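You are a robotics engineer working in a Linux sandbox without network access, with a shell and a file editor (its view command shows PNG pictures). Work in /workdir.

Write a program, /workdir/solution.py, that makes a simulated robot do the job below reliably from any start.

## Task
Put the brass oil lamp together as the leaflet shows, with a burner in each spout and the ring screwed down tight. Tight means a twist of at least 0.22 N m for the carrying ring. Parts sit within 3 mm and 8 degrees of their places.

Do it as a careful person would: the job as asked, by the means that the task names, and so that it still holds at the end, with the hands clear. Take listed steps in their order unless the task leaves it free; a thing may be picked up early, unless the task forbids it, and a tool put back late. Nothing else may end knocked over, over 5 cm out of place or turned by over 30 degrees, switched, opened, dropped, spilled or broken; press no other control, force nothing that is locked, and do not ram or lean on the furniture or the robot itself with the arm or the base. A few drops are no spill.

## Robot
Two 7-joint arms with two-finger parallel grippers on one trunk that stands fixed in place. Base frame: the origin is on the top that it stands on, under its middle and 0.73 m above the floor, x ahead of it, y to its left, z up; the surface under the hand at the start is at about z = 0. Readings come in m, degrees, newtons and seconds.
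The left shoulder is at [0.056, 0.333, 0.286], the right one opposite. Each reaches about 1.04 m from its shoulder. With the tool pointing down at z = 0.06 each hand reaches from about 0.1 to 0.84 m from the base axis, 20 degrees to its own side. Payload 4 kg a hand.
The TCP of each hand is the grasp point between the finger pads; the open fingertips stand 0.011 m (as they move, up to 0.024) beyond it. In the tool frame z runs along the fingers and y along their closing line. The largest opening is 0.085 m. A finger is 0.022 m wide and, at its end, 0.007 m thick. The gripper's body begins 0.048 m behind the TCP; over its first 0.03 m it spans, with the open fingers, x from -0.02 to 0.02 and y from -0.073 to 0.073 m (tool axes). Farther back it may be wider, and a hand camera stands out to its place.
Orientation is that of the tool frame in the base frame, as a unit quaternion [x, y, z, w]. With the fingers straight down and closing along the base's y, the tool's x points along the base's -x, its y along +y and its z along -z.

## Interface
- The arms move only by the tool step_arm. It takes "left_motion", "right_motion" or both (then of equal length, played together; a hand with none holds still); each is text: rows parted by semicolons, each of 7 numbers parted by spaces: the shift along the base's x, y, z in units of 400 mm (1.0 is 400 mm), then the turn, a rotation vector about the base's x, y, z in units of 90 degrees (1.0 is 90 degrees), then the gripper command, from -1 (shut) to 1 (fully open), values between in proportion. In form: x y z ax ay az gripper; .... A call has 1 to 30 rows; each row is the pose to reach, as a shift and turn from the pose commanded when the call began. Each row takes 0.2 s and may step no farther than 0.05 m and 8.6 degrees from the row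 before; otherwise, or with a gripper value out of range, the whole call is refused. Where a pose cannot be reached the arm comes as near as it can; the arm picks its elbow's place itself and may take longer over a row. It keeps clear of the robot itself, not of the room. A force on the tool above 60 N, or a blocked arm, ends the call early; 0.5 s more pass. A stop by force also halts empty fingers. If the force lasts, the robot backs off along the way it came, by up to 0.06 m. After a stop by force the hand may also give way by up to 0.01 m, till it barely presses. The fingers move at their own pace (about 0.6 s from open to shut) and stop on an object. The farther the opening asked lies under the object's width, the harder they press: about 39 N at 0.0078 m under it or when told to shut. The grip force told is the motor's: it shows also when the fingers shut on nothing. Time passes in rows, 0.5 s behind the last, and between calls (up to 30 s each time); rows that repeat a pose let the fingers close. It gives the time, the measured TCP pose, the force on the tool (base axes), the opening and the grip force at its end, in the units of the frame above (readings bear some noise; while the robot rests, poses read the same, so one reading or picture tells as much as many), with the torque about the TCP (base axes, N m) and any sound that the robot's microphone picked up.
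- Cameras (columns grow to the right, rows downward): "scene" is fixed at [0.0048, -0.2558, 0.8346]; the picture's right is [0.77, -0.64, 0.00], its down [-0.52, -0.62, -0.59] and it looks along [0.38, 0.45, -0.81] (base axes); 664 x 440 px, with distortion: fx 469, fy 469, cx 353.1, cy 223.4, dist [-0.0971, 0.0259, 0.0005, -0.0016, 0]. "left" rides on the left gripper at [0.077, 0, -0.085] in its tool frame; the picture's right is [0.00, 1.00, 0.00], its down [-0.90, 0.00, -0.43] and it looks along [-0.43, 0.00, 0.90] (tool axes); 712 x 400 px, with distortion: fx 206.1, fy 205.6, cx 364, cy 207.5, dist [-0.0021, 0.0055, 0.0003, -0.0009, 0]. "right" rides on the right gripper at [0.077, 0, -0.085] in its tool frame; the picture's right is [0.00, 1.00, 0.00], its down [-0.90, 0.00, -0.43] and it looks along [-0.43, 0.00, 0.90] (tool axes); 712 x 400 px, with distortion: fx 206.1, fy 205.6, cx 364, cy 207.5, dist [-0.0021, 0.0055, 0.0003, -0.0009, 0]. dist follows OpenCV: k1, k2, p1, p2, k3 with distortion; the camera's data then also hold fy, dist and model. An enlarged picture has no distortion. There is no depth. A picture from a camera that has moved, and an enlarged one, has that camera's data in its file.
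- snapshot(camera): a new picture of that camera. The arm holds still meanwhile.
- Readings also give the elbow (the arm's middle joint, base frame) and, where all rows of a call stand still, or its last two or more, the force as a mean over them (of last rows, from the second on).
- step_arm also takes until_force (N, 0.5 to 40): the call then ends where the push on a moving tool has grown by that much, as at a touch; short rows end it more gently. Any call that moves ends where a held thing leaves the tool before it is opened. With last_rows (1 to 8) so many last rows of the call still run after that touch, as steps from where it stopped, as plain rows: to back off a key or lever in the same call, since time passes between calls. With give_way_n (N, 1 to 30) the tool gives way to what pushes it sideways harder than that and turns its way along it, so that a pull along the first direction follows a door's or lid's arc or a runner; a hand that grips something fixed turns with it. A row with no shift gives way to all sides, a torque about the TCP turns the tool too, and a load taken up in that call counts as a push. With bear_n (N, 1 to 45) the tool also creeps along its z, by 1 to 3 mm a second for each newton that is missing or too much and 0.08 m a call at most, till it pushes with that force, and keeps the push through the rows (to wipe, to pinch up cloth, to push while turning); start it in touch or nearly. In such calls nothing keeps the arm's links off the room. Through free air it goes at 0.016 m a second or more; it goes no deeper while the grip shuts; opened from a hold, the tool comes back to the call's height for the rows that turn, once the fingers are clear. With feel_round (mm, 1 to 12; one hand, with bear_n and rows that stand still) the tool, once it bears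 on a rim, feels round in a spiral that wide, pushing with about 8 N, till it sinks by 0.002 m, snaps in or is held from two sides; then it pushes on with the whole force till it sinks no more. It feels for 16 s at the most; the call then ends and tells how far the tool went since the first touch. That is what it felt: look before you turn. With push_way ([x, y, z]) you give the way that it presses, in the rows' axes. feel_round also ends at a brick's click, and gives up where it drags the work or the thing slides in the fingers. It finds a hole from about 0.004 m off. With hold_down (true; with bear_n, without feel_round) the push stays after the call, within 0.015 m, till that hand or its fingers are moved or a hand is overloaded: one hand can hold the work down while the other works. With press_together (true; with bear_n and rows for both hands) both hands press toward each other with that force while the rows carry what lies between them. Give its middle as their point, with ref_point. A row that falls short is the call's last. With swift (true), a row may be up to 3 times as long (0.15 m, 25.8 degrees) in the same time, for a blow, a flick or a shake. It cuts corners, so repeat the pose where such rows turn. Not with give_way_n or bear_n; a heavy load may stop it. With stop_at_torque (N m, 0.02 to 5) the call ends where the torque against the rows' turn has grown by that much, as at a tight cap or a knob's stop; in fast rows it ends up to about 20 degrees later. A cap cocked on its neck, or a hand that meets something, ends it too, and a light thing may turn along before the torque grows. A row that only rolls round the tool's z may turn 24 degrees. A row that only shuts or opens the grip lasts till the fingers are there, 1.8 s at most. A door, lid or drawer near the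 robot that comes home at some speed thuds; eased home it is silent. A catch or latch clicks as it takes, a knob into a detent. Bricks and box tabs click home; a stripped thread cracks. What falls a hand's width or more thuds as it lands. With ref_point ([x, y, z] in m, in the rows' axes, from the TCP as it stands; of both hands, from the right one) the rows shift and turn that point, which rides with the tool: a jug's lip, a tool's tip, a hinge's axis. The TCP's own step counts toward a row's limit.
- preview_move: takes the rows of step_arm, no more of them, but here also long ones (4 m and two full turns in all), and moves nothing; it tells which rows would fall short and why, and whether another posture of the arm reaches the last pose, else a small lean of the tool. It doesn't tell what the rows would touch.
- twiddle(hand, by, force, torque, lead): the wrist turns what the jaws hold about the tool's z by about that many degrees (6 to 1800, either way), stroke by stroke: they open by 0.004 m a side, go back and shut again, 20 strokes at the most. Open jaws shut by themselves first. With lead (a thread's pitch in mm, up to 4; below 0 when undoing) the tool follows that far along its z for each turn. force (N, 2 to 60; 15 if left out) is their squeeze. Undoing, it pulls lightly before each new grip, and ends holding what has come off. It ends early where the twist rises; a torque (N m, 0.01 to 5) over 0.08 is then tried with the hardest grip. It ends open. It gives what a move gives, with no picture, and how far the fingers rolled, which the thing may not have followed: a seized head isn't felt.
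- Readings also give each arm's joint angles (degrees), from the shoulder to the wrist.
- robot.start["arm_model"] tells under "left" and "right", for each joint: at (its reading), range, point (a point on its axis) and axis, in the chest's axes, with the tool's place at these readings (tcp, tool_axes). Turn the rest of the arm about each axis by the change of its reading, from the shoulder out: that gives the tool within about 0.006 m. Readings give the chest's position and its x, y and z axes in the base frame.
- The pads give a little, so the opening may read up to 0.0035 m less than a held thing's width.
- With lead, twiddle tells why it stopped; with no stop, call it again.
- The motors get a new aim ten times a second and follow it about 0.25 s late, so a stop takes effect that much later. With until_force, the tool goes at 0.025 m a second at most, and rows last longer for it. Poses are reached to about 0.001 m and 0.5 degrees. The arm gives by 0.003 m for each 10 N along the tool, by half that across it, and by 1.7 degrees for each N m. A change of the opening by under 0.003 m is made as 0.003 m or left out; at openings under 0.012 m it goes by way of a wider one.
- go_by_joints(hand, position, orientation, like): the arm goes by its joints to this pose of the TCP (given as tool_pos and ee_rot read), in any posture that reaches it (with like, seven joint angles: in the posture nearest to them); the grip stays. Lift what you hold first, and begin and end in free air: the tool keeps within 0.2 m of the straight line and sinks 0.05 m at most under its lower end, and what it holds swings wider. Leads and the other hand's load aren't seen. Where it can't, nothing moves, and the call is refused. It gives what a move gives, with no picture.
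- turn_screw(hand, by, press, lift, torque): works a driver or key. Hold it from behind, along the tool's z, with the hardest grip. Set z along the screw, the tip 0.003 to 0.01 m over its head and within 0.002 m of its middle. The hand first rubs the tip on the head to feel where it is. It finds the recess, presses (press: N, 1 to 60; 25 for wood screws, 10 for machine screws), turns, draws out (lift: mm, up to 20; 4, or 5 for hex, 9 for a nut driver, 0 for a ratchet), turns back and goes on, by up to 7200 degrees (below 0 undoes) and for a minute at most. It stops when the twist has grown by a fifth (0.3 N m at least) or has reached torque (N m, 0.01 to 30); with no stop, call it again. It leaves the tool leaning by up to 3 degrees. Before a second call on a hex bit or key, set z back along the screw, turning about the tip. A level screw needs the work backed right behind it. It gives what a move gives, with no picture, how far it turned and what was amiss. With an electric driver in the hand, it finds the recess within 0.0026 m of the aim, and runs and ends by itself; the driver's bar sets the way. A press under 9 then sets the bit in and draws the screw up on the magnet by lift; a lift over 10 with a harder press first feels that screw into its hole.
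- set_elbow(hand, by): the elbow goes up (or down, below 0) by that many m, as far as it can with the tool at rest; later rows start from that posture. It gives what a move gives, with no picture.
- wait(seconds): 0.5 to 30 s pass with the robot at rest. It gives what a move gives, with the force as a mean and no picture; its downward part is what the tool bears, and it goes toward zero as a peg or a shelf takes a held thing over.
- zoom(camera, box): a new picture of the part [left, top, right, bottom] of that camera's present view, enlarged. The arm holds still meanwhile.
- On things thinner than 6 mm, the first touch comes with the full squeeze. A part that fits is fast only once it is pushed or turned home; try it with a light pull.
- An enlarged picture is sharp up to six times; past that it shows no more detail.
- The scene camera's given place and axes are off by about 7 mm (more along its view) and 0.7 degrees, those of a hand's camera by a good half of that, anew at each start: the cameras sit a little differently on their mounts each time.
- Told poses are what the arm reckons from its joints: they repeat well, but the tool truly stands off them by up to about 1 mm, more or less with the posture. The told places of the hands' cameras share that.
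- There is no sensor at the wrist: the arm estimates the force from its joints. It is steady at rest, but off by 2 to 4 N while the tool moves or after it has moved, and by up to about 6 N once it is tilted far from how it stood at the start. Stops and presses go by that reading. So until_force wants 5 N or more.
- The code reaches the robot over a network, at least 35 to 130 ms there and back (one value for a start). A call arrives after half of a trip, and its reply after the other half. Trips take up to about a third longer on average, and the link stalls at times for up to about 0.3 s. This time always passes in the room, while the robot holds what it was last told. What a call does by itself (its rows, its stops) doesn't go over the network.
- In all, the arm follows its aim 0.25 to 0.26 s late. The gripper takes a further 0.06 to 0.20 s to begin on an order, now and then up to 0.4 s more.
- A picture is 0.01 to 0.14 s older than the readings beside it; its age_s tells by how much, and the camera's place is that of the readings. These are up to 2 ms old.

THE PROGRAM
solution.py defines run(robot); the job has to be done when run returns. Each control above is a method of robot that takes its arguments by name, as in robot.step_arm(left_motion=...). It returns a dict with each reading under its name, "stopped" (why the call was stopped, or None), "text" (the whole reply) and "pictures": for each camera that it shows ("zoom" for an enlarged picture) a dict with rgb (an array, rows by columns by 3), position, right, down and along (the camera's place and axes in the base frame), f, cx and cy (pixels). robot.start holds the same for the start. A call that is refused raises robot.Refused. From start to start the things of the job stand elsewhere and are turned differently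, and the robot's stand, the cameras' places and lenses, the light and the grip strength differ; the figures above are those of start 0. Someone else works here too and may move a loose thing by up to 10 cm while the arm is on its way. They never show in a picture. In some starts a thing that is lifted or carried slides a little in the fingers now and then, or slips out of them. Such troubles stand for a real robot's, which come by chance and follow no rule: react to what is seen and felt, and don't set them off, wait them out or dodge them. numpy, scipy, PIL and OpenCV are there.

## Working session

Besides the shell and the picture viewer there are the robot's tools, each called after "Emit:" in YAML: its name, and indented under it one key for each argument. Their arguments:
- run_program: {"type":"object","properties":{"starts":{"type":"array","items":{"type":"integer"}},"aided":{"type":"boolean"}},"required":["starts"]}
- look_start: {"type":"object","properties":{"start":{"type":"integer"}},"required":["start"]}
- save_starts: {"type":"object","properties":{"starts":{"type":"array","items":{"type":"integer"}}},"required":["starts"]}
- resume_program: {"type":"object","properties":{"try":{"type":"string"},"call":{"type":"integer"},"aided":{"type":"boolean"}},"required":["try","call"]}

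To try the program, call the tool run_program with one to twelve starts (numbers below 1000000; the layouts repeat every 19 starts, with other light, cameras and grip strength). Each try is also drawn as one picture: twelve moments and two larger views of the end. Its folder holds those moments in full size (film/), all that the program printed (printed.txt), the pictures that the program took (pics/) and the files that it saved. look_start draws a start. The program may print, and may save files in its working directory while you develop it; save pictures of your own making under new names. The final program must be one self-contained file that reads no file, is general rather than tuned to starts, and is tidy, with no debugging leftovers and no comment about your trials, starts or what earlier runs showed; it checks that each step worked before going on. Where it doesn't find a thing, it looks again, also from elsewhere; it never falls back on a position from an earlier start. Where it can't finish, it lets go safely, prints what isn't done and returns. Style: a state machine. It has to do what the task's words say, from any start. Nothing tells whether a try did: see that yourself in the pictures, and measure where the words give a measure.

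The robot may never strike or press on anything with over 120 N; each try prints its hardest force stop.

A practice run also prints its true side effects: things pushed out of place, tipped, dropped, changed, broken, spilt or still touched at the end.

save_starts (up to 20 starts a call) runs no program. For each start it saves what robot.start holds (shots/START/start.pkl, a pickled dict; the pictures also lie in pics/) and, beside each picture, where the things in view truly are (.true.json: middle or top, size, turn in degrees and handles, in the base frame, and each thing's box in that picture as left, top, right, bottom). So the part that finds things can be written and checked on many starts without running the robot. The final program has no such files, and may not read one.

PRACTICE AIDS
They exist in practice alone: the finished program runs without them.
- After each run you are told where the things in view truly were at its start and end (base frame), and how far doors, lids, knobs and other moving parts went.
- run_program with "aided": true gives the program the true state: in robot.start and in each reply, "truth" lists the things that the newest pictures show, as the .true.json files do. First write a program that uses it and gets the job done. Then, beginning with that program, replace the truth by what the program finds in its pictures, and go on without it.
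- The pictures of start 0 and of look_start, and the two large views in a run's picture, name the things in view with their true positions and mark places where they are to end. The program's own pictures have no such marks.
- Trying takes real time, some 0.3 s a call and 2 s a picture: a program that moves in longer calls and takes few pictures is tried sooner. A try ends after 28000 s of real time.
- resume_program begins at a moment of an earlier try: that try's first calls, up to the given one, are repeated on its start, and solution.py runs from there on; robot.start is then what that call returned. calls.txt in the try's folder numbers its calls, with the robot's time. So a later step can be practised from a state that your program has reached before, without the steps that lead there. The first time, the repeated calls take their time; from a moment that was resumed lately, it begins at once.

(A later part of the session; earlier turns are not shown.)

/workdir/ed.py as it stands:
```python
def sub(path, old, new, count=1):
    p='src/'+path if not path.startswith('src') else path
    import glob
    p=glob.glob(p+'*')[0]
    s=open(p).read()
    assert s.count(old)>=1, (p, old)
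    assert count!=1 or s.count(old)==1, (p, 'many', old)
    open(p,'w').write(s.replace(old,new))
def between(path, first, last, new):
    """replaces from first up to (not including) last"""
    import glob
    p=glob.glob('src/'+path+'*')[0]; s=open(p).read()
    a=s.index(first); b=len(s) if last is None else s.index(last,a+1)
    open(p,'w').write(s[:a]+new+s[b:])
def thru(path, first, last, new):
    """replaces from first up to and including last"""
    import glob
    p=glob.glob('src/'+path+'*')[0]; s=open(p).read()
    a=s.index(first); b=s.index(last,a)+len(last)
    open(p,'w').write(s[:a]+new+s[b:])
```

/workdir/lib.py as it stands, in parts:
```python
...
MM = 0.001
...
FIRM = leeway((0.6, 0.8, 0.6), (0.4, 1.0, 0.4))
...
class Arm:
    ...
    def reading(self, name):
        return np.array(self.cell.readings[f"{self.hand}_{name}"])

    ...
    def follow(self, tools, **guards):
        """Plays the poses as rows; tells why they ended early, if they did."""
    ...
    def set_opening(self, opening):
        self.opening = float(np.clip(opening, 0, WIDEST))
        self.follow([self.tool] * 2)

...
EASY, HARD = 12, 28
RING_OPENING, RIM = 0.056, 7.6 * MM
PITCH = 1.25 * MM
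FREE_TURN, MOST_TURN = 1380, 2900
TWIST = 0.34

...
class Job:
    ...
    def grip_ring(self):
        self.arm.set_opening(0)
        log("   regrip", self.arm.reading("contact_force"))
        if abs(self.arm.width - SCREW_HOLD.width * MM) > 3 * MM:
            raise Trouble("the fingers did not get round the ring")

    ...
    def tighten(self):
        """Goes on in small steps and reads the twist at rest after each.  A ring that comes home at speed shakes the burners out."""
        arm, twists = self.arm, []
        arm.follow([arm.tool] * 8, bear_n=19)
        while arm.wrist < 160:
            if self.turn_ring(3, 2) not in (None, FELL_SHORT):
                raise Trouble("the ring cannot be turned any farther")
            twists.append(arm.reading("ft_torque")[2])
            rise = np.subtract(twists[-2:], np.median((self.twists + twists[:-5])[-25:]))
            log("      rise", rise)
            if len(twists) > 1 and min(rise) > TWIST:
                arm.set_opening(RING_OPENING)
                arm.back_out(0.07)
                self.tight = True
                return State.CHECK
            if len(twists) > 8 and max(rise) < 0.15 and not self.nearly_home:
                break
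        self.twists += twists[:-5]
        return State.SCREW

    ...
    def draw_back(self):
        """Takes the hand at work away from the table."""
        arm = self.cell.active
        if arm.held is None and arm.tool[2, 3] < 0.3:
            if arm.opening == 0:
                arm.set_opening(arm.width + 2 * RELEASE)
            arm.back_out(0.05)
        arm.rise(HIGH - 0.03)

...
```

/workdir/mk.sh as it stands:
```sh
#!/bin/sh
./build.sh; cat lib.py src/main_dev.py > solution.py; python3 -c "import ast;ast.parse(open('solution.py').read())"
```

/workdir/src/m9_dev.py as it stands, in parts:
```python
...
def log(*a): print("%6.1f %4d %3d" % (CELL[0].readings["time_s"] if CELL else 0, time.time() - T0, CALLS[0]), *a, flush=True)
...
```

```bash
cd /workdir; export PYTHONPATH=$PYTHONPATH:/workdir; cat > /tmp/e.py <<'EOF'
from ed import *
sub('m7','RING_OPENING, RIM = 0.056, 7.6 * MM','RING_OPENING, RING_PINCH, RIM = 0.056, 5.5 * MM, 7.6 * MM')
sub('m7','TWIST = 0.34','TWIST, FIRM = 0.34, 26')
sub('m7','''        self.arm.set_opening(0)
        log("   regrip", self.arm.reading("contact_force"))
''','''        self.arm.set_opening(RING_PINCH)
        log("   regrip", self.arm.reading("contact_force"), self.arm.reading("gripper_force"), self.arm.width)
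''')
sub('m7','''        arm.follow([arm.tool] * 8, bear_n=19)
''','''        if arm.reading("gripper_force") < FIRM:
            arm.set_opening(0)
        arm.follow([arm.tool] * 8, bear_n=19)
''')
sub('m7','if arm.opening == 0:','if arm.opening <= RING_PINCH:')
EOF
python3 /tmp/e.py; cat src/m9_dev.py src/main_dev.py; ls runs | tail -12; cat resume.txt 2>/dev/null
```

```text
import pickle, sys, time, traceback, glob, io, os
np.set_printoptions(precision=2, suppress=True, linewidth=200)
STOP = False
PICS, TAG, CELL, T0, CALLS, MARKS = [], [""], [], time.time(), [0], {}
def log(*a): print("%6.1f %4d %3d" % (CELL[0].readings["time_s"] if CELL else 0, time.time() - T0, CALLS[0]), *a, flush=True)
from contextlib import contextmanager
@contextmanager
def logged(kind):
    try: yield
    except kind as e: log("   refused:", e)
def fmt(T):
    s = step_of(T); return "%s mm %s deg" % (s[:3] * 1e3, np.degrees(s[3:]))
def record(arm, picture):
    jpg = cv2.imencode(".jpg", picture["rgb"], [cv2.IMWRITE_JPEG_QUALITY, 96, cv2.IMWRITE_JPEG_SAMPLING_FACTOR, cv2.IMWRITE_JPEG_SAMPLING_FACTOR_444])[1]
    PICS.append(dict(picture, rgb=jpg, hand=arm.hand, tool=arm.tool, width=float(arm.reading("width")), truth=arm.cell.readings.get("truth"),
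                     name=TAG[0], mount=arm.mount, cast=arm.cast, time=arm.cell.readings["time_s"], held=arm.held and (arm.held.model.name, arm.load.pose),
                     bodies=[(b.model.name, b.pose.copy()) for b in arm.cell.obstacles()]))
MODELS = {m.name: m for m in [*M.values(), BURNER_BOARD, PEGGED_BOARD, LEAFLET]}
class Saver(pickle.Pickler):
    def persistent_id(self, o):
        if isinstance(o, Model): return o.name
        if isinstance(o, View): return "view"
        if CELL and o is CELL[0].robot: return "robot"
        if CELL and o is CELL[0].readings: return "readings"
        if isinstance(o, type) and o.__name__ in ("Job", "Cell", "Arm", "Body", "Plan", "Seat", "Hold"): return "class " + o.__name__
class Loader(pickle.Unpickler):
    robot = None
    def persistent_load(self, k):
        if k.startswith("class "): return globals()[k[6:]]
        return {"view": None, "robot": self.robot, "readings": dict(self.robot.start) if self.robot else {}}.get(k, MODELS.get(k))
def checkpoint(job, state):
    f = io.BytesIO(); Saver(f).dump(job)
    r = job.cell.readings
    MARKS[CALLS[0], state.name] = (f.getvalue(), r["time_s"], {k: v for k, v in r.items() if k not in ("pictures", "truth", "text")})
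def restore(blob, robot=None):
    l = Loader(io.BytesIO(blob)); l.robot = robot; return l.load()
class Counted:
    def __init__(self, robot): self._r = robot; self.start = robot.start; self.Refused = robot.Refused
    def __getattr__(self, k):
        def call(**a):
            CALLS[0] += 1; r = getattr(self._r, k)(**a)
            if k == "step_arm" and r.get("truth"): jolts(r["truth"])
            return r
        return call
SEEN = {}
def jolts(truth):
    import inspect as I
    font = [b for b in truth if b["name"] == "lamp font" and abs(b["centre"][2] - 0.123) < 0.002]
    if not font: return
    now = [(np.array(b["centre"]), b["yaw"] - font[0]["yaw"], b["tilt"], b["name"]) for b in truth if b["name"] in ("wick burner", "shade holder")]
    held = CELL[0].active.load.middle if CELL and CELL[0].active and CELL[0].active.held else np.zeros(3)
    worst = 0
    for c, yaw, tilt, name in SEEN.get("on", []):
        same = [b for b in now if b[3] == name]
        if len(same) < SEEN["n"].get(name, 0) or not same: continue
        b = min(same, key=lambda b: np.linalg.norm(b[0] - c))
        worst = max(worst, 999 if np.linalg.norm(b[0] - c) > 0.02 else abs((b[1] - yaw + 180) % 360 - 180) + abs(b[2] - tilt))
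    SEEN["n"] = {name: sum(b[3] == name for b in now) for name in ("wick burner", "shade holder")}
    SEEN["on"] = [b for b in now if abs(b[0][2] - (0.141 if "wick" in b[3] else 0.21)) < 0.0015 and b[2] < 3 and np.linalg.norm(b[0] - held) > 0.02
                  and np.linalg.norm((b[0] - font[0]["centre"])[:2]) < 0.07]
    if worst >= 2: log("      JOLT %.0f" % worst, TAG[0], "/".join(f.function for f in I.stack()[4:7]))
def developed(work):
    def run(robot):
        sys.stdout = open("log.txt", "w", buffering=1)
        robot = Counted(robot); job, state = Job(robot), State.CLEAR
        try:
            if robot.start["time_s"] > 0:
                name, CALLS[0], state = open("/workdir/resume.txt").read().split(); CALLS[0] = int(CALLS[0])
                blob, t, r = pickle.load(open(f"/workdir/runs/{name}/marks.pkl", "rb"))[CALLS[0], state]
                job, state = restore(blob, robot), State[state]; job.views = []
                for k, v in Job(robot).__dict__.items(): job.__dict__.setdefault(k, v)
                for a in job.cell.arms.values():
                    for k, v in Arm(job.cell, a.hand).__dict__.items(): a.__dict__.setdefault(k, v)
                if job.move: job.move.__dict__.setdefault("origin", job.part.pose)
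                job.cell.readings = {**r, **robot.start}; print("resumed", name, t, robot.start["time_s"])
            CELL.append(job.cell); work(job, state)
            print("end t=%d mounted=%d tight=%s troubles=%s" % (job.cell.readings["time_s"], len(job.cell.mounted), job.tight, job.troubles), file=sys.__stdout__)
        except Exception: traceback.print_exc(file=sys.stdout); print("CRASH", traceback.format_exc()[-300:], file=sys.__stdout__)
        finally:
            pickle.dump(PICS, open("views.pkl", "wb")); pickle.dump(MARKS, open("marks.pkl", "wb"))
    return run

@developed
def run(job, state):
    job.run(state)
043_start70
044_start67
045_start71
045_start72
045_start73
045_start74
045_start75
045_start76
045_start77
045_start78
046_start54
046_start73
```

```bash
cd /workdir; cat src/m6_cell.py
```

```text
# ---------------------------------------------------------------- the work place

LEAFLET_ORDER = [FONT, BURNER, BURNER, BURNER, BURNER, DOME, SHADE, RING]
SEARCH_ORDER = [FONT, SHADE, DOME, RING, FONT, SHADE, BURNER]
STATIONS = np.array([(0.33, 0.33), (0.39, 0.11)])
TABLE_HALF = 0.59
ALOFT = 0.08
SIGHTING = leeway((3, 3, 1.5), (0.5, 0.5, 5))
SEAT_SLACK = leeway((1, 1, 1), (0.3, 0.3, 8))
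LEANING = turns("z", range(0, 360, 45)) @ pose((-2 * MM, 0, 4.4 * MM)) @ turn("y", 22)


class Cell:
    """The robot, and all that is known to stand on the table."""

    def __init__(self, robot):
        self.robot, self.readings = robot, dict(robot.start)
        self.arms = {hand: Arm(self, hand) for hand in HANDS}
        self.active = None
        self.rng = np.random.default_rng(0)
        self.surveys = 0
        self.furniture, self.blank = [], np.zeros((80, 420), bool)
        self.foot = None
        self.mounted = []
        self.loose = []
        self.doubted = []
        self.handled = set()

    def call(self, name, **arguments):
        self.readings.update(getattr(self.robot, name)(**arguments))
        return self.readings

    def lamp(self):
        return [self.foot, *self.mounted] if self.foot else []

    def on_lamp(self, model):
        return [body for body in self.mounted if body.model is model]

    def unmounted(self):
        return [model for k, model in enumerate(LEAFLET_ORDER) if LEAFLET_ORDER[:k].count(model) >= len(self.on_lamp(model))]

    def in_line(self, shade, degrees):
        return abs((yaw_of(shade.pose) - yaw_of(self.mounted[0].pose) + 45) % 90 - 45) < degrees

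    def height_over_seat(self, part):
        return (part.pose - self.foot.pose)[2, 3] - STACK[part.model][0]

    def things(self, *without):
        return [body for body in (*self.furniture, *self.lamp(), *self.loose) if body not in without]

    def obstacles(self, *without):
        return [MAST, *PEDESTALS, *([] if self.furniture else [ANYTHING]), *self.things(*without)]

    def round_the_lamp(self):
        """The room where the lamp might stand if someone has pushed it."""
        top = 0.276 if self.on_lamp(RING) else 0.236 if self.on_lamp(SHADE) else 0.226
        return [Body(ROOM, pose((*self.foot.pose[:2, 3], top)))] if self.foot else []

    def seats(self, model, *without):
        """The free places on the lamp for such a part."""
        height, entry = STACK[model]
        if model is BURNER:
            spouts = [self.mounted[0].pose @ quarter @ pose((SPOUT_REACH, 0, height)) for quarter in QUARTERS]
            burners = [body for body in self.things(*without) if body.model is BURNER]
            return [Seat(spout, entry, hover=0.012 if self.on_lamp(SHADE) else Seat.hover) for spout in spouts
                    if all(apart(spout, burner.pose)[0] > 0.02 for burner in burners)]
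        axes = self.mounted[0].pose[:3, :3] if model is SHADE else None
        return [Seat(pose(self.foot.pose[:3, 3] + UP * height, axes), entry, 4 if model is SHADE else 0)]

    def free_spots(self, part):
        """Places on the bare table, well in from its ends and with room around them; the handiest first."""
        across = self.furniture[0].pose[1, 3] + np.linspace(-1, 1, 47) * (TABLE_HALF - 0.13)
        spots = np.array([(x, y, 0.01) for x in np.arange(0.16, 0.5, 0.02) for y in across if abs(y) < 0.57])
        room, headroom = (np.min([body.distance(spots + UP * height) for body in self.obstacles(part)], axis=0) - part.model.radius
                          for height in (0, 0.13))
        reach = np.min([np.abs(np.linalg.norm((spots - shoulder)[:, :2], axis=1) - 0.37) for shoulder in SHOULDERS.values()], axis=0)
        scores = np.minimum(room, 0.06) + 0.3 * np.minimum(headroom, 0.12) - 0.3 * reach - 0.03 * np.linalg.norm(spots - part.middle, axis=1)
        order = varied_best(scores, (spots / 0.15).round(), 0.03)
        return [spots[k] * (1, 1, 0) for k in order if room[k] > 0.015][:4]

    def table_seats(self, part, tilt):
        """Free places on the table for the part, with its axis tilted by so many degrees."""
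        resting = Body(part.model, turn("y", tilt) @ turn("z", np.degrees(np.arctan2(part.pose[2, 1], -part.pose[2, 0]))))
        under = np.r_[resting.middle[:2], resting.lowest]
        return [Seat(shifted(resting.pose, spot - under)) for spot in self.free_spots(part)]

    # ---- sharing the table between the arms

    def park(self, arm):
        arm.travel(shifted(pointing(180 + 45 * arm.side), (0.3, 0.62 * arm.side, 0.38)))

    def park_both(self):
        for arm in self.arms.values():
            arm.rise(0.38)
        for arm in sorted(self.arms.values(), key=lambda arm: -abs(arm.tool[1, 3])):
            self.park(arm)
        self.active = None

    def use(self, hand):
        """One arm works at a time; the other waits beside the table."""
        arm = self.arms[hand]
        if self.active not in (None, arm):
            self.park(self.active)
        self.active = arm
        return arm

    def use_for(self, body):
        """The arm on the body's side; in the middle, the one that is at work."""
        side = body.middle[1] + (0.07 * self.active.side if self.active else 0)
        return self.use("left" if side > 0 else "right")

    # ---- keeping track of things

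    def check_surroundings(self, arm, goal):
        """Before a hand goes down: the lamp must still be in place, and so must the parts that an empty hand will be among."""
        low = arm.held is None and clearance(goal[None], arm.balls(), [], 1)[0] < 0.1
        near = [body for body in self.loose if low and np.linalg.norm((body.middle - goal[:3, 3])[:2]) < 0.2]
        glance = arm.glance()
        for body in self.lamp()[:2] + near:
            others = self.obstacles(body)
            if body not in self.doubted and brass_share([glance], body, others) < 0.55:
                share = brass_share([arm.look(body.middle, body.model.radius + 0.03)], body, others, 4 * MM)
                log("   doubt", body.model.name, "%.2f" % share)
                if share < 0.45:
                    self.doubted.append(body)
                    raise Trouble(f"the {body.model.name} has been moved")

    def refit(self, body, views, slack, frame=None):
        """How the body has to be moved to match the views, of which the last is new."""
        others = self.things(body)
        views = [view for view in views if visible_edges(view, body, others)[3].sum() > 30] or views
        seen, agrees = fit_pose(views[-1:], body, 3 * MM, np.minimum(slack, leeway(2, 3)), others, frame)
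        if agrees < LOST:
            log("   lost", body.model.name, agrees)
            raise Trouble(f"the {body.model.name} is not where it was")
        new, both = fit_pose(views, seen, 2 * MM, slack, others, frame)
        log("   refit", body.model.name, "%.2f %.2f" % (agrees, both), (new.middle - body.middle) * 1e3, "%.1f deg" % apart(new.pose, body.pose)[1])
        return new.pose @ inverse(body.pose)

    def follow_part(self, part, views):
        change = self.refit(part, views, LOOSE)
        if not part.model.folds:
            axes = least_turn(part.pose[:3, 2], change[:3, :3] @ part.pose[:3, 2])
            change = pose(carry(change, part.middle), axes) @ pose(-part.middle)
        part.pose = change @ part.pose

    def follow_lamp(self, body, views, spot, slack=SIGHTING):
        """Shifts and turns the lamp so that this body of it matches the views best at the spot; gives that change."""
        change = self.refit(body, views, slack, pose(spot))
        change = pose(carry(change, spot)) @ turn("z", yaw_of(change) * bool(body.model.folds)) @ pose(-spot)
        log("      lamp", (carry(change, spot) - spot) * 1e3, "%.1f deg" % yaw_of(change))
        for moved in self.lamp():
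            moved.pose = change @ moved.pose
        return change

    def close_views(self, arm, body, count, earlier=()):
        views = list(earlier)
        for _ in range(count):
            views.append(arm.look_anew(body, views))
        return views

    def inspect(self, part):
        """Measures a loose part closely from several sides, and gives the views."""
        arm, views = self.use_for(part), []
        others = self.things(part)
        for count, enough in ((2, SURE), (1, FAIR)):
            views = self.close_views(arm, part, count, views)
            fits = [fit_pose(views, part, 4 * MM, others=others)]
            if fits[0][1] < SURE:
                brass = [body for body in others if body.model.stuff == "brass"]
                fits.append(best_match(part.model, Evidence(views, "brass", brass), others, self.rng, around(part, 0.05)))
            body, agrees = max(fits, key=lambda fit: fit[1])
            log("inspect", part.model.name, [round(f[1], 2) for f in fits], body and (body.middle * 1e3), body and round(tilt_of(body.pose), 1))
            if agrees > 0.45:
                part.pose = body.pose
            if agrees > enough:
                return views
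        self.loose.remove(part)
        raise Trouble(f"the {part.model.name} is not where it was")

    def calibrate(self, arm):
        """Looks at the foot from all round, which tells how the hand's camera sits."""
        views = self.close_views(arm, self.foot, 6)
        for view in views:
            view.doubt = 0.2 * MM
        foot, agrees = fit_pose(views, self.foot, 12 * MM, ON_TABLE, self.mounted, sway=leeway(6, 0.5))
        log("calibrate", arm.hand, fmt(views[0].mount), foot.pose[:3, 3] * 1e3, agrees)
        if agrees < SURE:
            raise Trouble("the foot is not where it was")
        arm.mount, arm.calibrated, self.foot.pose = views[0].mount, True, foot.pose
        arm.learn_bias(views)
        log("bias", arm.bias * 1e3)

    def find_foot(self, views):
        foot, agrees = fit_pose(views, self.foot, 3 * MM, others=self.mounted) if self.foot else (None, 0)
        if agrees < FAIR:
            foot = find(FOOT, views, [], self.rng)
        elif misfit(foot, self.foot) < 2 * MM:
            return
        if foot is None:
            raise Trouble("the foot is not to be seen")
        for body in self.mounted:
            body.pose = shifted(body.pose, (foot.pose - self.foot.pose)[:3, 3])
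        self.foot = foot

    def find_lamp(self, arm):
        """A short search for the lamp alone, by a hand that holds a part."""
        views, spot = [], self.foot.pose[:2, 3]
        for side in (arm.side, -arm.side):
            arm.travel(shifted(pointing(180), (*spot + (-0.03, 0.08 * side), HIGH - 0.03)))
            views.append(arm.panorama())
        self.find_foot(views)
        for font in self.on_lamp(FONT):
            guesses = [Body(FONT, font.pose @ turn("z", spin)) for spin in sorted(range(-40, 41, 10), key=abs)]
            seen = best_fit(views, guesses, 4 * MM, SEAT_SLACK, [self.foot], enough=0.75)[0]
            change = font.pose @ turn("z", yaw_of(seen.pose) - yaw_of(font.pose)) @ inverse(font.pose)
            for body in self.mounted:
                body.pose = change @ body.pose

    def find_furniture(self, views):
        if self.furniture and all(fit_pose(views, body, 3 * MM, others=self.things(body))[1] > 0.5 for body in self.furniture):
            return
        found = []
        for model in (LEAFLET, BURNER_BOARD, PEGGED_BOARD):
            body = find(model, views, found + (self.lamp() if model is LEAFLET else []), self.rng)
            if body is None:
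                raise Trouble(f"the {model.name} is not to be seen")
            found.append(Body(model, shifted(body.pose, -UP * body.pose[2, 3])))
        facing = [board.pose @ turn("z", 0 if board.pose[:3, 0] @ found[0].pose[:3, 0] > 0 else 180) for board in found[1:]]
        facing.sort(key=lambda frame: frame[:3, 3] @ found[0].pose[:3, 1])
        self.furniture = [found[0], Body(BURNER_BOARD, facing[0]), Body(PEGGED_BOARD, facing[1])]

    def find_loose(self, views):
        """Keeps the loose parts that are still in place and searches for the rest."""
        fits = [fit_pose(views, body, 2 * MM, leeway(2, 3), self.things(body)) for body in self.loose]
        self.loose = [body for body, (_, agrees) in zip(self.loose, fits) if agrees > 0.7 or body.lowest > ALOFT]
        leaflet = self.furniture[0]
        mark_blank(views, leaflet, self.blank)
        table = np.array([(0, -TABLE_HALF), (leaflet.pose[0, 3] + 0.1, TABLE_HALF)]) + (0, leaflet.pose[1, 3])
        for model in SEARCH_ORDER:
            for _ in range(self.unmounted().count(model) - sum(body.model is model for body in self.loose)):
                body = find(model, views, [leaflet, *self.lamp(), *self.loose], self.rng, table)
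                log("found", model.name, body and (body.middle * 1e3), body and round(tilt_of(body.pose)))
                self.loose += [body] if body else []

    def read_seat(self, views, model, seat, before):
        """Notes whether such a part is on the seat.  One that sits askew counts as loose."""
        others = self.lamp() + [body for body in before if body.model is not model and body.model in self.unmounted()]
        guesses = [body for body in before if body.model is model and model.folds]
        guesses += [Body(model, shifted(seat.pose, UP * rise) @ turn("z", spin)) for rise in ((0, 4 * MM) if model is RING else [0])
                    for spin in (np.arange(0, 360 / model.folds, 12) if model.folds else [0])]
        body, agrees = best_fit(views, guesses, 4 * MM, SEAT_SLACK, others, enough=0.75)
        brass = brass_share(views, body, others)
        log("   on lamp?", model.name, "%.2f %.2f" % (agrees, brass), body.pose[:3, 3] * 1e3, "%.0f" % yaw_of(body.pose))
        if model is BURNER and agrees < SURE and not brass < 0.5:
            leaning, better = best_fit(views, [Body(model, seat.pose @ lean) for lean in LEANING], 2 * MM, leeway(1, 4), others)
            log("      leaning? %.2f" % better, (leaning.pose - seat.pose)[:3, 3] * 1e3, round(tilt_of(leaning.pose)))
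            if better > max(agrees + 0.05, FAIR) and tilt_of(leaning.pose) > 10:
                self.loose.append(leaning)
                return
        if np.nanmean([agrees, brass]) > 0.65:
            self.mounted.append(body)

    def read_lamp(self, arm):
        """Sees which of the kinds of part that have been handled sit on the foot, in the leaflet's order."""
        before, views = self.mounted, self.close_views(arm, self.foot, 3)
        self.follow_lamp(self.foot, views, self.foot.middle)
        self.mounted, self.loose = [], [body for body in self.loose if body.lowest < ALOFT]
        for model in dict.fromkeys(LEAFLET_ORDER):
            for seat in self.seats(model) if model in self.handled else []:
                self.read_seat(views, model, seat, before)
            if model is not BURNER and not self.on_lamp(model):
                break
        for shade in self.on_lamp(SHADE):
            if not self.on_lamp(RING) and not self.in_line(shade, 4):
                self.mounted.remove(shade)
                self.loose.append(shade)

    def survey(self):
        """Looks over the whole table with both hands, each time from somewhat other places."""
        stations = STATIONS + self.rng.uniform(-1, 1, STATIONS.shape) * min(0.03 * self.surveys, 0.07)
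        self.surveys += 1
        views = []
        for arm in sorted(self.arms.values(), key=lambda arm: arm is not self.active):
            self.use(arm.hand).rise()
            own = []
            for x, y in stations:
                arm.travel(shifted(pointing(180), (x, y * arm.side, HIGH)))
                own.append(arm.panorama())
            views += own
            self.find_foot(views)
            if not arm.calibrated:
                self.calibrate(arm)
                for view in own:
                    view.remount(arm.mount)
        self.find_furniture(views)
        if self.handled:
            self.read_lamp(self.active)
        self.find_loose(views)
```

```bash
cd /workdir; export PYTHONPATH=$PYTHONPATH:/workdir; ./mk.sh; timeout 500 python3 fake.py 043_start70 2>&1 | tail -5
```

```text
043_start70 0 31s real 585s sim 8 {'carry rows': 425, 'top': 302, 'jump': 1} []
```

Emit:
run_program:
  starts: [79,80,81,82,83,84,85,86]
  aided: true

```text
start 79: the program ran to its end; ended at 138 s after 75 calls; force stops 0; side effects: velon font is still touched; picture: runs/047_start79/film.png
truly, at the start (base frame, m): lamp foot middle [0.337, 0.121, 0.111], turned -79.0 degrees; lamp font middle [0.249, 0.415, 0.025], turned -160.0 degrees; wick burner middle [0.335, -0.001, 0.008], turned -178.0 degrees; wick burner middle [0.171, -0.128, 0.017], turned -118.0 degrees; wick burner middle [0.213, 0.008, 0.008], turned 11.0 degrees; wick burner middle [0.29, -0.11, 0.023], turned -90.0 degrees; font dome middle [0.453, 0.447, 0.016], turned -154.0 degrees; shade holder middle [0.372, -0.147, 0.04], turned 59.0 degrees; carrying ring middle [0.283, -0.203, 0.017], turned -168.0 degrees; lamp leaflet middle [0.556, 0.1, 0.133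], turned -90.0 degrees; burner board middle [0.335, -0.11, 0.013], turned -90.0 degrees; pegged board middle [0.335, 0.31, 0.013], turned -90.0 degrees
truly, at the end (base frame, m): lamp foot middle [0.337, 0.121, 0.111], turned -79.0 degrees; lamp font middle [0.25, 0.414, 0.06], turned -160.0 degrees; wick burner middle [0.335, -0.001, 0.008], turned -178.0 degrees; wick burner middle [0.171, -0.128, 0.017], turned -118.0 degrees; wick burner middle [0.213, 0.008, 0.008], turned 11.0 degrees; wick burner middle [0.29, -0.11, 0.023], turned -90.0 degrees; font dome middle [0.453, 0.447, 0.016], turned -154.0 degrees; shade holder middle [0.372, -0.147, 0.04], turned 59.0 degrees; carrying ring middle [0.283, -0.203, 0.017], turned -168.0 degrees; pegged board middle [0.335, 0.31, 0.013], turned -90.0 degrees; lamp leaflet middle [0.556, 0.1, 0.133], turned -90.0 degrees
CRASH solve_matches(matches, slopes, now, stiffness, -stiffness @ strayed)
                                                          ~~~~~~~~~~~^~~~~~~~~
ValueError: matmul: Input operand 1 has a mismatch in its core dimension 0, with gufunc signature (n?,k),(k,m?)->(n?,m?) (size 16 is different from 11)

start 80: the program ran to its end; ended at 131 s after 69 calls; force stops 0; side effects: velon font is still touched; picture: runs/047_start80/film.png
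truly, at the start (base frame, m): lamp foot middle [0.312, 0.102, 0.111], turned -128.0 degrees; lamp font middle [0.25, 0.383, 0.039], turned 117.0 degrees; wick burner middle [0.204, -0.022, 0.017], turned 11.0 degrees; wick burner middle [0.29, -0.058, 0.023], turned -90.0 degrees; wick burner middle [0.319, -0.256, 0.017], turned -53.0 degrees; font dome middle [0.42, 0.31, 0.036], turned -90.0 degrees; shade holder middle [0.417, -0.231, 0.021], turned -6.0 degrees; carrying ring middle [0.285, -0.178, 0.024], turned 151.0 degrees; burner board middle [0.335, -0.11, 0.013], turned -90.0 degrees; lamp leaflet middle [0.556, 0.1, 0.133], turned -90.0 degrees; pegged board middle [0.335, 0.31, 0.013], turned -90.0 degrees
truly, at the end (base frame, m): lamp foot middle [0.312, 0.102, 0.111], turned -128.0 degrees; lamp font middle [0.25, 0.383, 0.074], turned 117.0 degrees; wick burner middle [0.204, -0.022, 0.017], turned 11.0 degrees; wick burner middle [0.106, -0.075, 0.017], turned 173.0 degrees; wick burner middle [0.29, -0.058, 0.023], turned -90.0 degrees; wick burner middle [0.319, -0.256, 0.017], turned -53.0 degrees; font dome middle [0.42, 0.31, 0.036], turned -90.0 degrees; shade holder middle [0.417, -0.231, 0.021], turned -6.0 degrees; carrying ring middle [0.285, -0.178, 0.024], turned 151.0 degrees; pegged board middle [0.335, 0.31, 0.013], turned -90.0 degrees; lamp leaflet middle [0.556, 0.1, 0.133], turned -90.0 degrees
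CRASH solve_matches(matches, slopes, now, stiffness, -stiffness @ strayed)
                                                          ~~~~~~~~~~~^~~~~~~~~
ValueError: matmul: Input operand 1 has a mismatch in its core dimension 0, with gufunc signature (n?,k),(k,m?)->(n?,m?) (size 16 is different from 11)

start 81: the program ran to its end; ended at 133 s after 70 calls; force stops 0; side effects: velon font is still touched; picture: runs/047_start81/film.png
truly, at the start (base frame, m): lamp foot middle [0.32, 0.096, 0.111], turned 17.0 degrees; lamp font middle [0.248, 0.384, 0.039], turned 106.0 degrees; wick burner middle [0.201, -0.048, 0.017], turned 178.0 degrees; wick burner middle [0.125, -0.111, 0.017], turned 176.0 degrees; wick burner middle [0.298, -0.022, 0.017], turned 92.0 degrees; wick burner middle [0.29, -0.11, 0.023], turned -90.0 degrees; font dome middle [0.387, 0.368, 0.036], turned -32.0 degrees; shade holder middle [0.363, -0.183, 0.04], turned -107.0 degrees; carrying ring middle [0.284, -0.218, 0.008], turned -73.0 degrees; lamp leaflet middle [0.556, 0.1, 0.133], turned -90.0 degrees; pegged board middle [0.335, 0.31, 0.013], turned -90.0 degrees; burner board middle [0.335, -0.11, 0.013], turned -90.0 degrees
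truly, at the end (base frame, m): lamp foot middle [0.32, 0.096, 0.111], turned 17.0 degrees; lamp font middle [0.248, 0.384, 0.073], turned 106.0 degrees; wick burner middle [0.201, -0.048, 0.017], turned 178.0 degrees; wick burner middle [0.125, -0.111, 0.017], turned 176.0 degrees; wick burner middle [0.298, -0.022, 0.017], turned 92.0 degrees; wick burner middle [0.29, -0.11, 0.023], turned -90.0 degrees; font dome middle [0.387, 0.368, 0.036], turned -32.0 degrees; shade holder middle [0.363, -0.183, 0.04], turned -107.0 degrees; carrying ring middle [0.284, -0.218, 0.008], turned -73.0 degrees; pegged board middle [0.335, 0.31, 0.013], turned -90.0 degrees; lamp leaflet middle [0.556, 0.1, 0.133], turned -90.0 degrees
CRASH solve_matches(matches, slopes, now, stiffness, -stiffness @ strayed)
                                                          ~~~~~~~~~~~^~~~~~~~~
ValueError: matmul: Input operand 1 has a mismatch in its core dimension 0, with gufunc signature (n?,k),(k,m?)->(n?,m?) (size 16 is different from 11)

start 82: the program ran to its end; ended at 134 s after 73 calls; force stops 0; side effects: velon font is still touched; picture: runs/047_start82/film.png
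truly, at the start (base frame, m): lamp foot middle [0.378, 0.158, 0.111], turned 112.0 degrees; lamp font middle [0.368, 0.395, 0.039], turned -166.0 degrees; wick burner middle [0.28, 0.028, 0.017], turned 25.0 degrees; wick burner middle [0.224, -0.098, 0.017], turned -157.0 degrees; wick burner middle [0.336, 0.051, 0.008], turned 177.0 degrees; wick burner middle [0.34, -0.06, 0.023], turned -90.0 degrees; font dome middle [0.529, 0.427, 0.028], turned 58.0 degrees; shade holder middle [0.322, -0.177, 0.024], turned -178.0 degrees; carrying ring middle [0.389, -0.062, 0.024], turned -154.0 degrees; burner board middle [0.385, -0.06, 0.013], turned -90.0 degrees; pegged board middle [0.385, 0.36, 0.013], turned -90.0 degrees; lamp leaflet middle [0.606, 0.15, 0.133], turned -90.0 degrees
truly, at the end (base frame, m): lamp foot middle [0.378, 0.158, 0.111], turned 112.0 degrees; lamp font middle [0.368, 0.395, 0.074], turned -167.0 degrees; wick burner middle [0.28, 0.028, 0.017], turned 25.0 degrees; wick burner middle [0.224, -0.098, 0.017], turned -157.0 degrees; wick burner middle [0.336, 0.051, 0.008], turned 177.0 degrees; wick burner middle [0.34, -0.06, 0.023], turned -90.0 degrees; font dome middle [0.529, 0.427, 0.028], turned 58.0 degrees; shade holder middle [0.322, -0.177, 0.024], turned -178.0 degrees; carrying ring middle [0.389, -0.062, 0.024], turned -154.0 degrees; pegged board middle [0.385, 0.36, 0.013], turned -90.0 degrees; lamp leaflet middle [0.606, 0.15, 0.133], turned -90.0 degrees
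CRASH solve_matches(matches, slopes, now, stiffness, -stiffness @ strayed)
                                                          ~~~~~~~~~~~^~~~~~~~~
ValueError: matmul: Input operand 1 has a mismatch in its core dimension 0, with gufunc signature (n?,k),(k,m?)->(n?,m?) (size 16 is different from 11)

start 83: the program ran to its end; ended at 111 s after 70 calls; force stops 0; side effects: velon font is still touched; picture: runs/047_start83/film.png
truly, at the start (base frame, m): lamp foot middle [0.36, -0.168, 0.111], turned -168.0 degrees; lamp font middle [0.271, 0.069, 0.039], turned -7.0 degrees; wick burner middle [0.285, -0.308, 0.023], turned -90.0 degrees; wick burner middle [0.136, -0.363, 0.017], turned -3.0 degrees; wick burner middle [0.379, -0.272, 0.017], turned 32.0 degrees; wick burner middle [0.308, -0.497, 0.017], turned 72.0 degrees; font dome middle [0.565, 0.145, 0.016], turned -71.0 degrees; shade holder middle [0.429, -0.432, 0.04], turned 138.0 degrees; carrying ring middle [0.309, -0.375, 0.024], turned -88.0 degrees; lamp leaflet middle [0.606, -0.15, 0.133], turned -90.0 degrees; pegged board middle [0.385, 0.06, 0.013], turned -90.0 degrees; burner board middle [0.385, -0.36, 0.013], turned -90.0 degrees
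truly, at the end (base frame, m): lamp foot middle [0.36, -0.168, 0.111], turned -168.0 degrees; lamp font middle [0.27, 0.071, 0.074], turned -7.0 degrees; wick burner middle [0.285, -0.308, 0.023], turned -90.0 degrees; wick burner middle [0.136, -0.363, 0.017], turned -3.0 degrees; wick burner middle [0.379, -0.272, 0.017], turned 32.0 degrees; wick burner middle [0.308, -0.497, 0.017], turned 72.0 degrees; font dome middle [0.565, 0.145, 0.016], turned -71.0 degrees; shade holder middle [0.429, -0.432, 0.04], turned 138.0 degrees; carrying ring middle [0.309, -0.375, 0.024], turned -88.0 degrees; pegged board middle [0.384, 0.06, 0.013], turned -90.0 degrees; lamp leaflet middle [0.606, -0.15, 0.133], turned -90.0 degrees; burner board middle [0.385, -0.36, 0.013], turned -90.0 degrees
CRASH solve_matches(matches, slopes, now, stiffness, -stiffness @ strayed)
                                                          ~~~~~~~~~~~^~~~~~~~~
ValueError: matmul: Input operand 1 has a mismatch in its core dimension 0, with gufunc signature (n?,k),(k,m?)->(n?,m?) (size 16 is different from 11)

start 84: the program ran to its end; ended at 133 s after 71 calls; force stops 0; side effects: velon font is still touched; picture: runs/047_start84/film.png
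truly, at the start (base frame, m): lamp foot middle [0.379, -0.13, 0.111], turned 112.0 degrees; lamp font middle [0.296, 0.099, 0.039], turned -127.0 degrees; wick burner middle [0.285, -0.308, 0.023], turned -90.0 degrees; wick burner middle [0.173, -0.368, 0.017], turned 58.0 degrees; wick burner middle [0.281, -0.259, 0.008], turned 1.0 degrees; wick burner middle [0.343, -0.524, 0.017], turned 140.0 degrees; font dome middle [0.502, 0.118, 0.036], turned -119.0 degrees; shade holder middle [0.486, -0.472, 0.022], turned -133.0 degrees; carrying ring middle [0.309, -0.364, 0.024], turned 111.0 degrees; lamp leaflet middle [0.606, -0.15, 0.133], turned -90.0 degrees; pegged board middle [0.385, 0.06, 0.013], turned -90.0 degrees; burner board middle [0.385, -0.36, 0.013], turned -90.0 degrees
truly, at the end (base frame, m): lamp foot middle [0.379, -0.13, 0.111], turned 112.0 degrees; lamp font middle [0.295, 0.099, 0.074], turned -127.0 degrees; wick burner middle [0.285, -0.308, 0.023], turned -90.0 degrees; wick burner middle [0.173, -0.368, 0.017], turned 58.0 degrees; wick burner middle [0.281, -0.259, 0.008], turned 1.0 degrees; wick burner middle [0.343, -0.524, 0.017], turned 140.0 degrees; font dome middle [0.502, 0.118, 0.036], turned -119.0 degrees; shade holder middle [0.486, -0.472, 0.022], turned -133.0 degrees; carrying ring middle [0.309, -0.364, 0.024], turned 111.0 degrees; pegged board middle [0.385, 0.06, 0.013], turned -90.0 degrees; lamp leaflet middle [0.606, -0.15, 0.133], turned -90.0 degrees
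CRASH solve_matches(matches, slopes, now, stiffness, -stiffness @ strayed)
                                                          ~~~~~~~~~~~^~~~~~~~~
ValueError: matmul: Input operand 1 has a mismatch in its core dimension 0, with gufunc signature (n?,k),(k,m?)->(n?,m?) (size 16 is different from 11)

start 85: the program ran to its end; ended at 130 s after 72 calls; force stops 0; side effects: velon font is still touched; picture: runs/047_start85/film.png
truly, at the start (base frame, m): lamp foot middle [0.319, 0.1, 0.111], turned -60.0 degrees; lamp font middle [0.269, 0.377, 0.039], turned 125.0 degrees; wick burner middle [0.231, -0.058, 0.023], turned -90.0 degrees; wick burner middle [0.15, -0.06, 0.017], turned -65.0 degrees; wick burner middle [0.312, 0.018, 0.008], turned -14.0 degrees; wick burner middle [0.321, -0.255, 0.017], turned 173.0 degrees; font dome middle [0.416, 0.31, 0.036], turned -90.0 degrees; shade holder middle [0.418, -0.205, 0.031], turned 38.0 degrees; carrying ring middle [0.374, -0.105, 0.024], turned -151.0 degrees; lamp leaflet middle [0.552, 0.1, 0.133], turned -90.0 degrees; pegged board middle [0.33, 0.31, 0.013], turned -90.0 degrees; burner board middle [0.331, -0.11, 0.013], turned -90.0 degrees
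truly, at the end (base frame, m): lamp foot middle [0.319, 0.1, 0.111], turned -60.0 degrees; lamp font middle [0.268, 0.377, 0.074], turned 125.0 degrees; wick burner middle [0.231, -0.058, 0.023], turned -90.0 degrees; wick burner middle [0.15, -0.06, 0.017], turned -65.0 degrees; wick burner middle [0.312, 0.018, 0.008], turned -14.0 degrees; wick burner middle [0.321, -0.255, 0.017], turned 173.0 degrees; font dome middle [0.416, 0.31, 0.036], turned -90.0 degrees; shade holder middle [0.418, -0.205, 0.031], turned 38.0 degrees; carrying ring middle [0.374, -0.105, 0.024], turned -151.0 degrees; pegged board middle [0.33, 0.31, 0.013], turned -90.0 degrees; lamp leaflet middle [0.552, 0.1, 0.133], turned -90.0 degrees
CRASH solve_matches(matches, slopes, now, stiffness, -stiffness @ strayed)
                                                          ~~~~~~~~~~~^~~~~~~~~
ValueError: matmul: Input operand 1 has a mismatch in its core dimension 0, with gufunc signature (n?,k),(k,m?)->(n?,m?) (size 16 is different from 11)

start 86: the program ran to its end; ended at 134 s after 75 calls; force stops 0; side effects: velon font is still touched; picture: runs/047_start86/film.png
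truly, at the start (base frame, m): lamp foot middle [0.405, -0.082, 0.111], turned -88.0 degrees; lamp font middle [0.322, 0.132, 0.039], turned -32.0 degrees; wick burner middle [0.285, -0.208, 0.023], turned -90.0 degrees; wick burner middle [0.18, -0.307, 0.017], turned 128.0 degrees; wick burner middle [0.235, -0.185, 0.008], turned -89.0 degrees; wick burner middle [0.34, -0.26, 0.023], turned -90.0 degrees; font dome middle [0.521, 0.257, 0.028], turned -180.0 degrees; shade holder middle [0.445, -0.26, 0.04], turned -90.0 degrees; carrying ring middle [0.361, -0.349, 0.015], turned -106.0 degrees; lamp leaflet middle [0.606, -0.05, 0.133], turned -90.0 degrees; burner board middle [0.385, -0.26, 0.013], turned -90.0 degrees; pegged board middle [0.385, 0.16, 0.013], turned -90.0 degrees
truly, at the end (base frame, m): lamp foot middle [0.405, -0.082, 0.111], turned -88.0 degrees; lamp font middle [0.322, 0.132, 0.074], turned -32.0 degrees; wick burner middle [0.285, -0.208, 0.023], turned -90.0 degrees; wick burner middle [0.18, -0.307, 0.017], turned 128.0 degrees; wick burner middle [0.235, -0.185, 0.008], turned -89.0 degrees; wick burner middle [0.34, -0.26, 0.023], turned -90.0 degrees; font dome middle [0.521, 0.257, 0.028], turned -180.0 degrees; shade holder middle [0.445, -0.26, 0.04], turned -90.0 degrees; carrying ring middle [0.361, -0.349, 0.015], turned -106.0 degrees; pegged board middle [0.385, 0.16, 0.013], turned -90.0 degrees; lamp leaflet middle [0.606, -0.05, 0.133], turned -90.0 degrees; burner board middle [0.385, -0.26, 0.013], turned -90.0 degrees
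CRASH solve_matches(matches, slopes, now, stiffness, -stiffness @ strayed)
                                                          ~~~~~~~~~~~^~~~~~~~~
ValueError: matmul: Input operand 1 has a mismatch in its core dimension 0, with gufunc signature (n?,k),(k,m?)->(n?,m?) (size 16 is different from 11)
```

```bash
cd /workdir; export PYTHONPATH=$PYTHONPATH:/workdir; grep -n "FIRM" src/m*.py; sed -i 's/\bFIRM\b/ENOUGH_GRIP/' src/m7_job.py; cat > dup.py <<'EOF'
import ast,sys,collections
t=ast.parse(open('solution.py').read()); c=collections.Counter()
for n in t.body:
    if isinstance(n,(ast.FunctionDef,ast.ClassDef)): c[n.name]+=1
    elif isinstance(n,ast.Assign):
        for tg in n.targets:
            for x in ast.walk(tg):
                if isinstance(x,ast.Name) and isinstance(x.ctx,ast.Store): c[x.id]+=1
    if isinstance(n,ast.ClassDef):
        m=collections.Counter(f.name for f in n.body if isinstance(f,ast.FunctionDef))
        for k,v in m.items():
            if v>1: print("DUPLICATE method",n.name,k)
d=[k for k,v in c.items() if v>1]
if d: print("DUPLICATE",d)
EOF
echo 'python3 dup.py' >> mk.sh; ./mk.sh; grep -n "FIRM\|ENOUGH_GRIP" src/m*.py; python3 -m pyflakes solution.py 2>&1 | head
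```

```text
src/m3_vision.py:174:FIRM = leeway((0.6, 0.8, 0.6), (0.4, 1.0, 0.4))
src/m3_vision.py:224:    seen, agrees = fit_pose([view], load, 2 * MM, FIRM, frame=pinch)
src/m7_job.py:15:TWIST, FIRM = 0.34, 26
src/m7_job.py:453:        if arm.reading("gripper_force") < FIRM:
src/m3_vision.py:174:FIRM = leeway((0.6, 0.8, 0.6), (0.4, 1.0, 0.4))
src/m3_vision.py:224:    seen, agrees = fit_pose([view], load, 2 * MM, FIRM, frame=pinch)
src/m7_job.py:15:TWIST, ENOUGH_GRIP = 0.34, 26
src/m7_job.py:453:        if arm.reading("gripper_force") < ENOUGH_GRIP:
python3.13: No module named pyflakes
```

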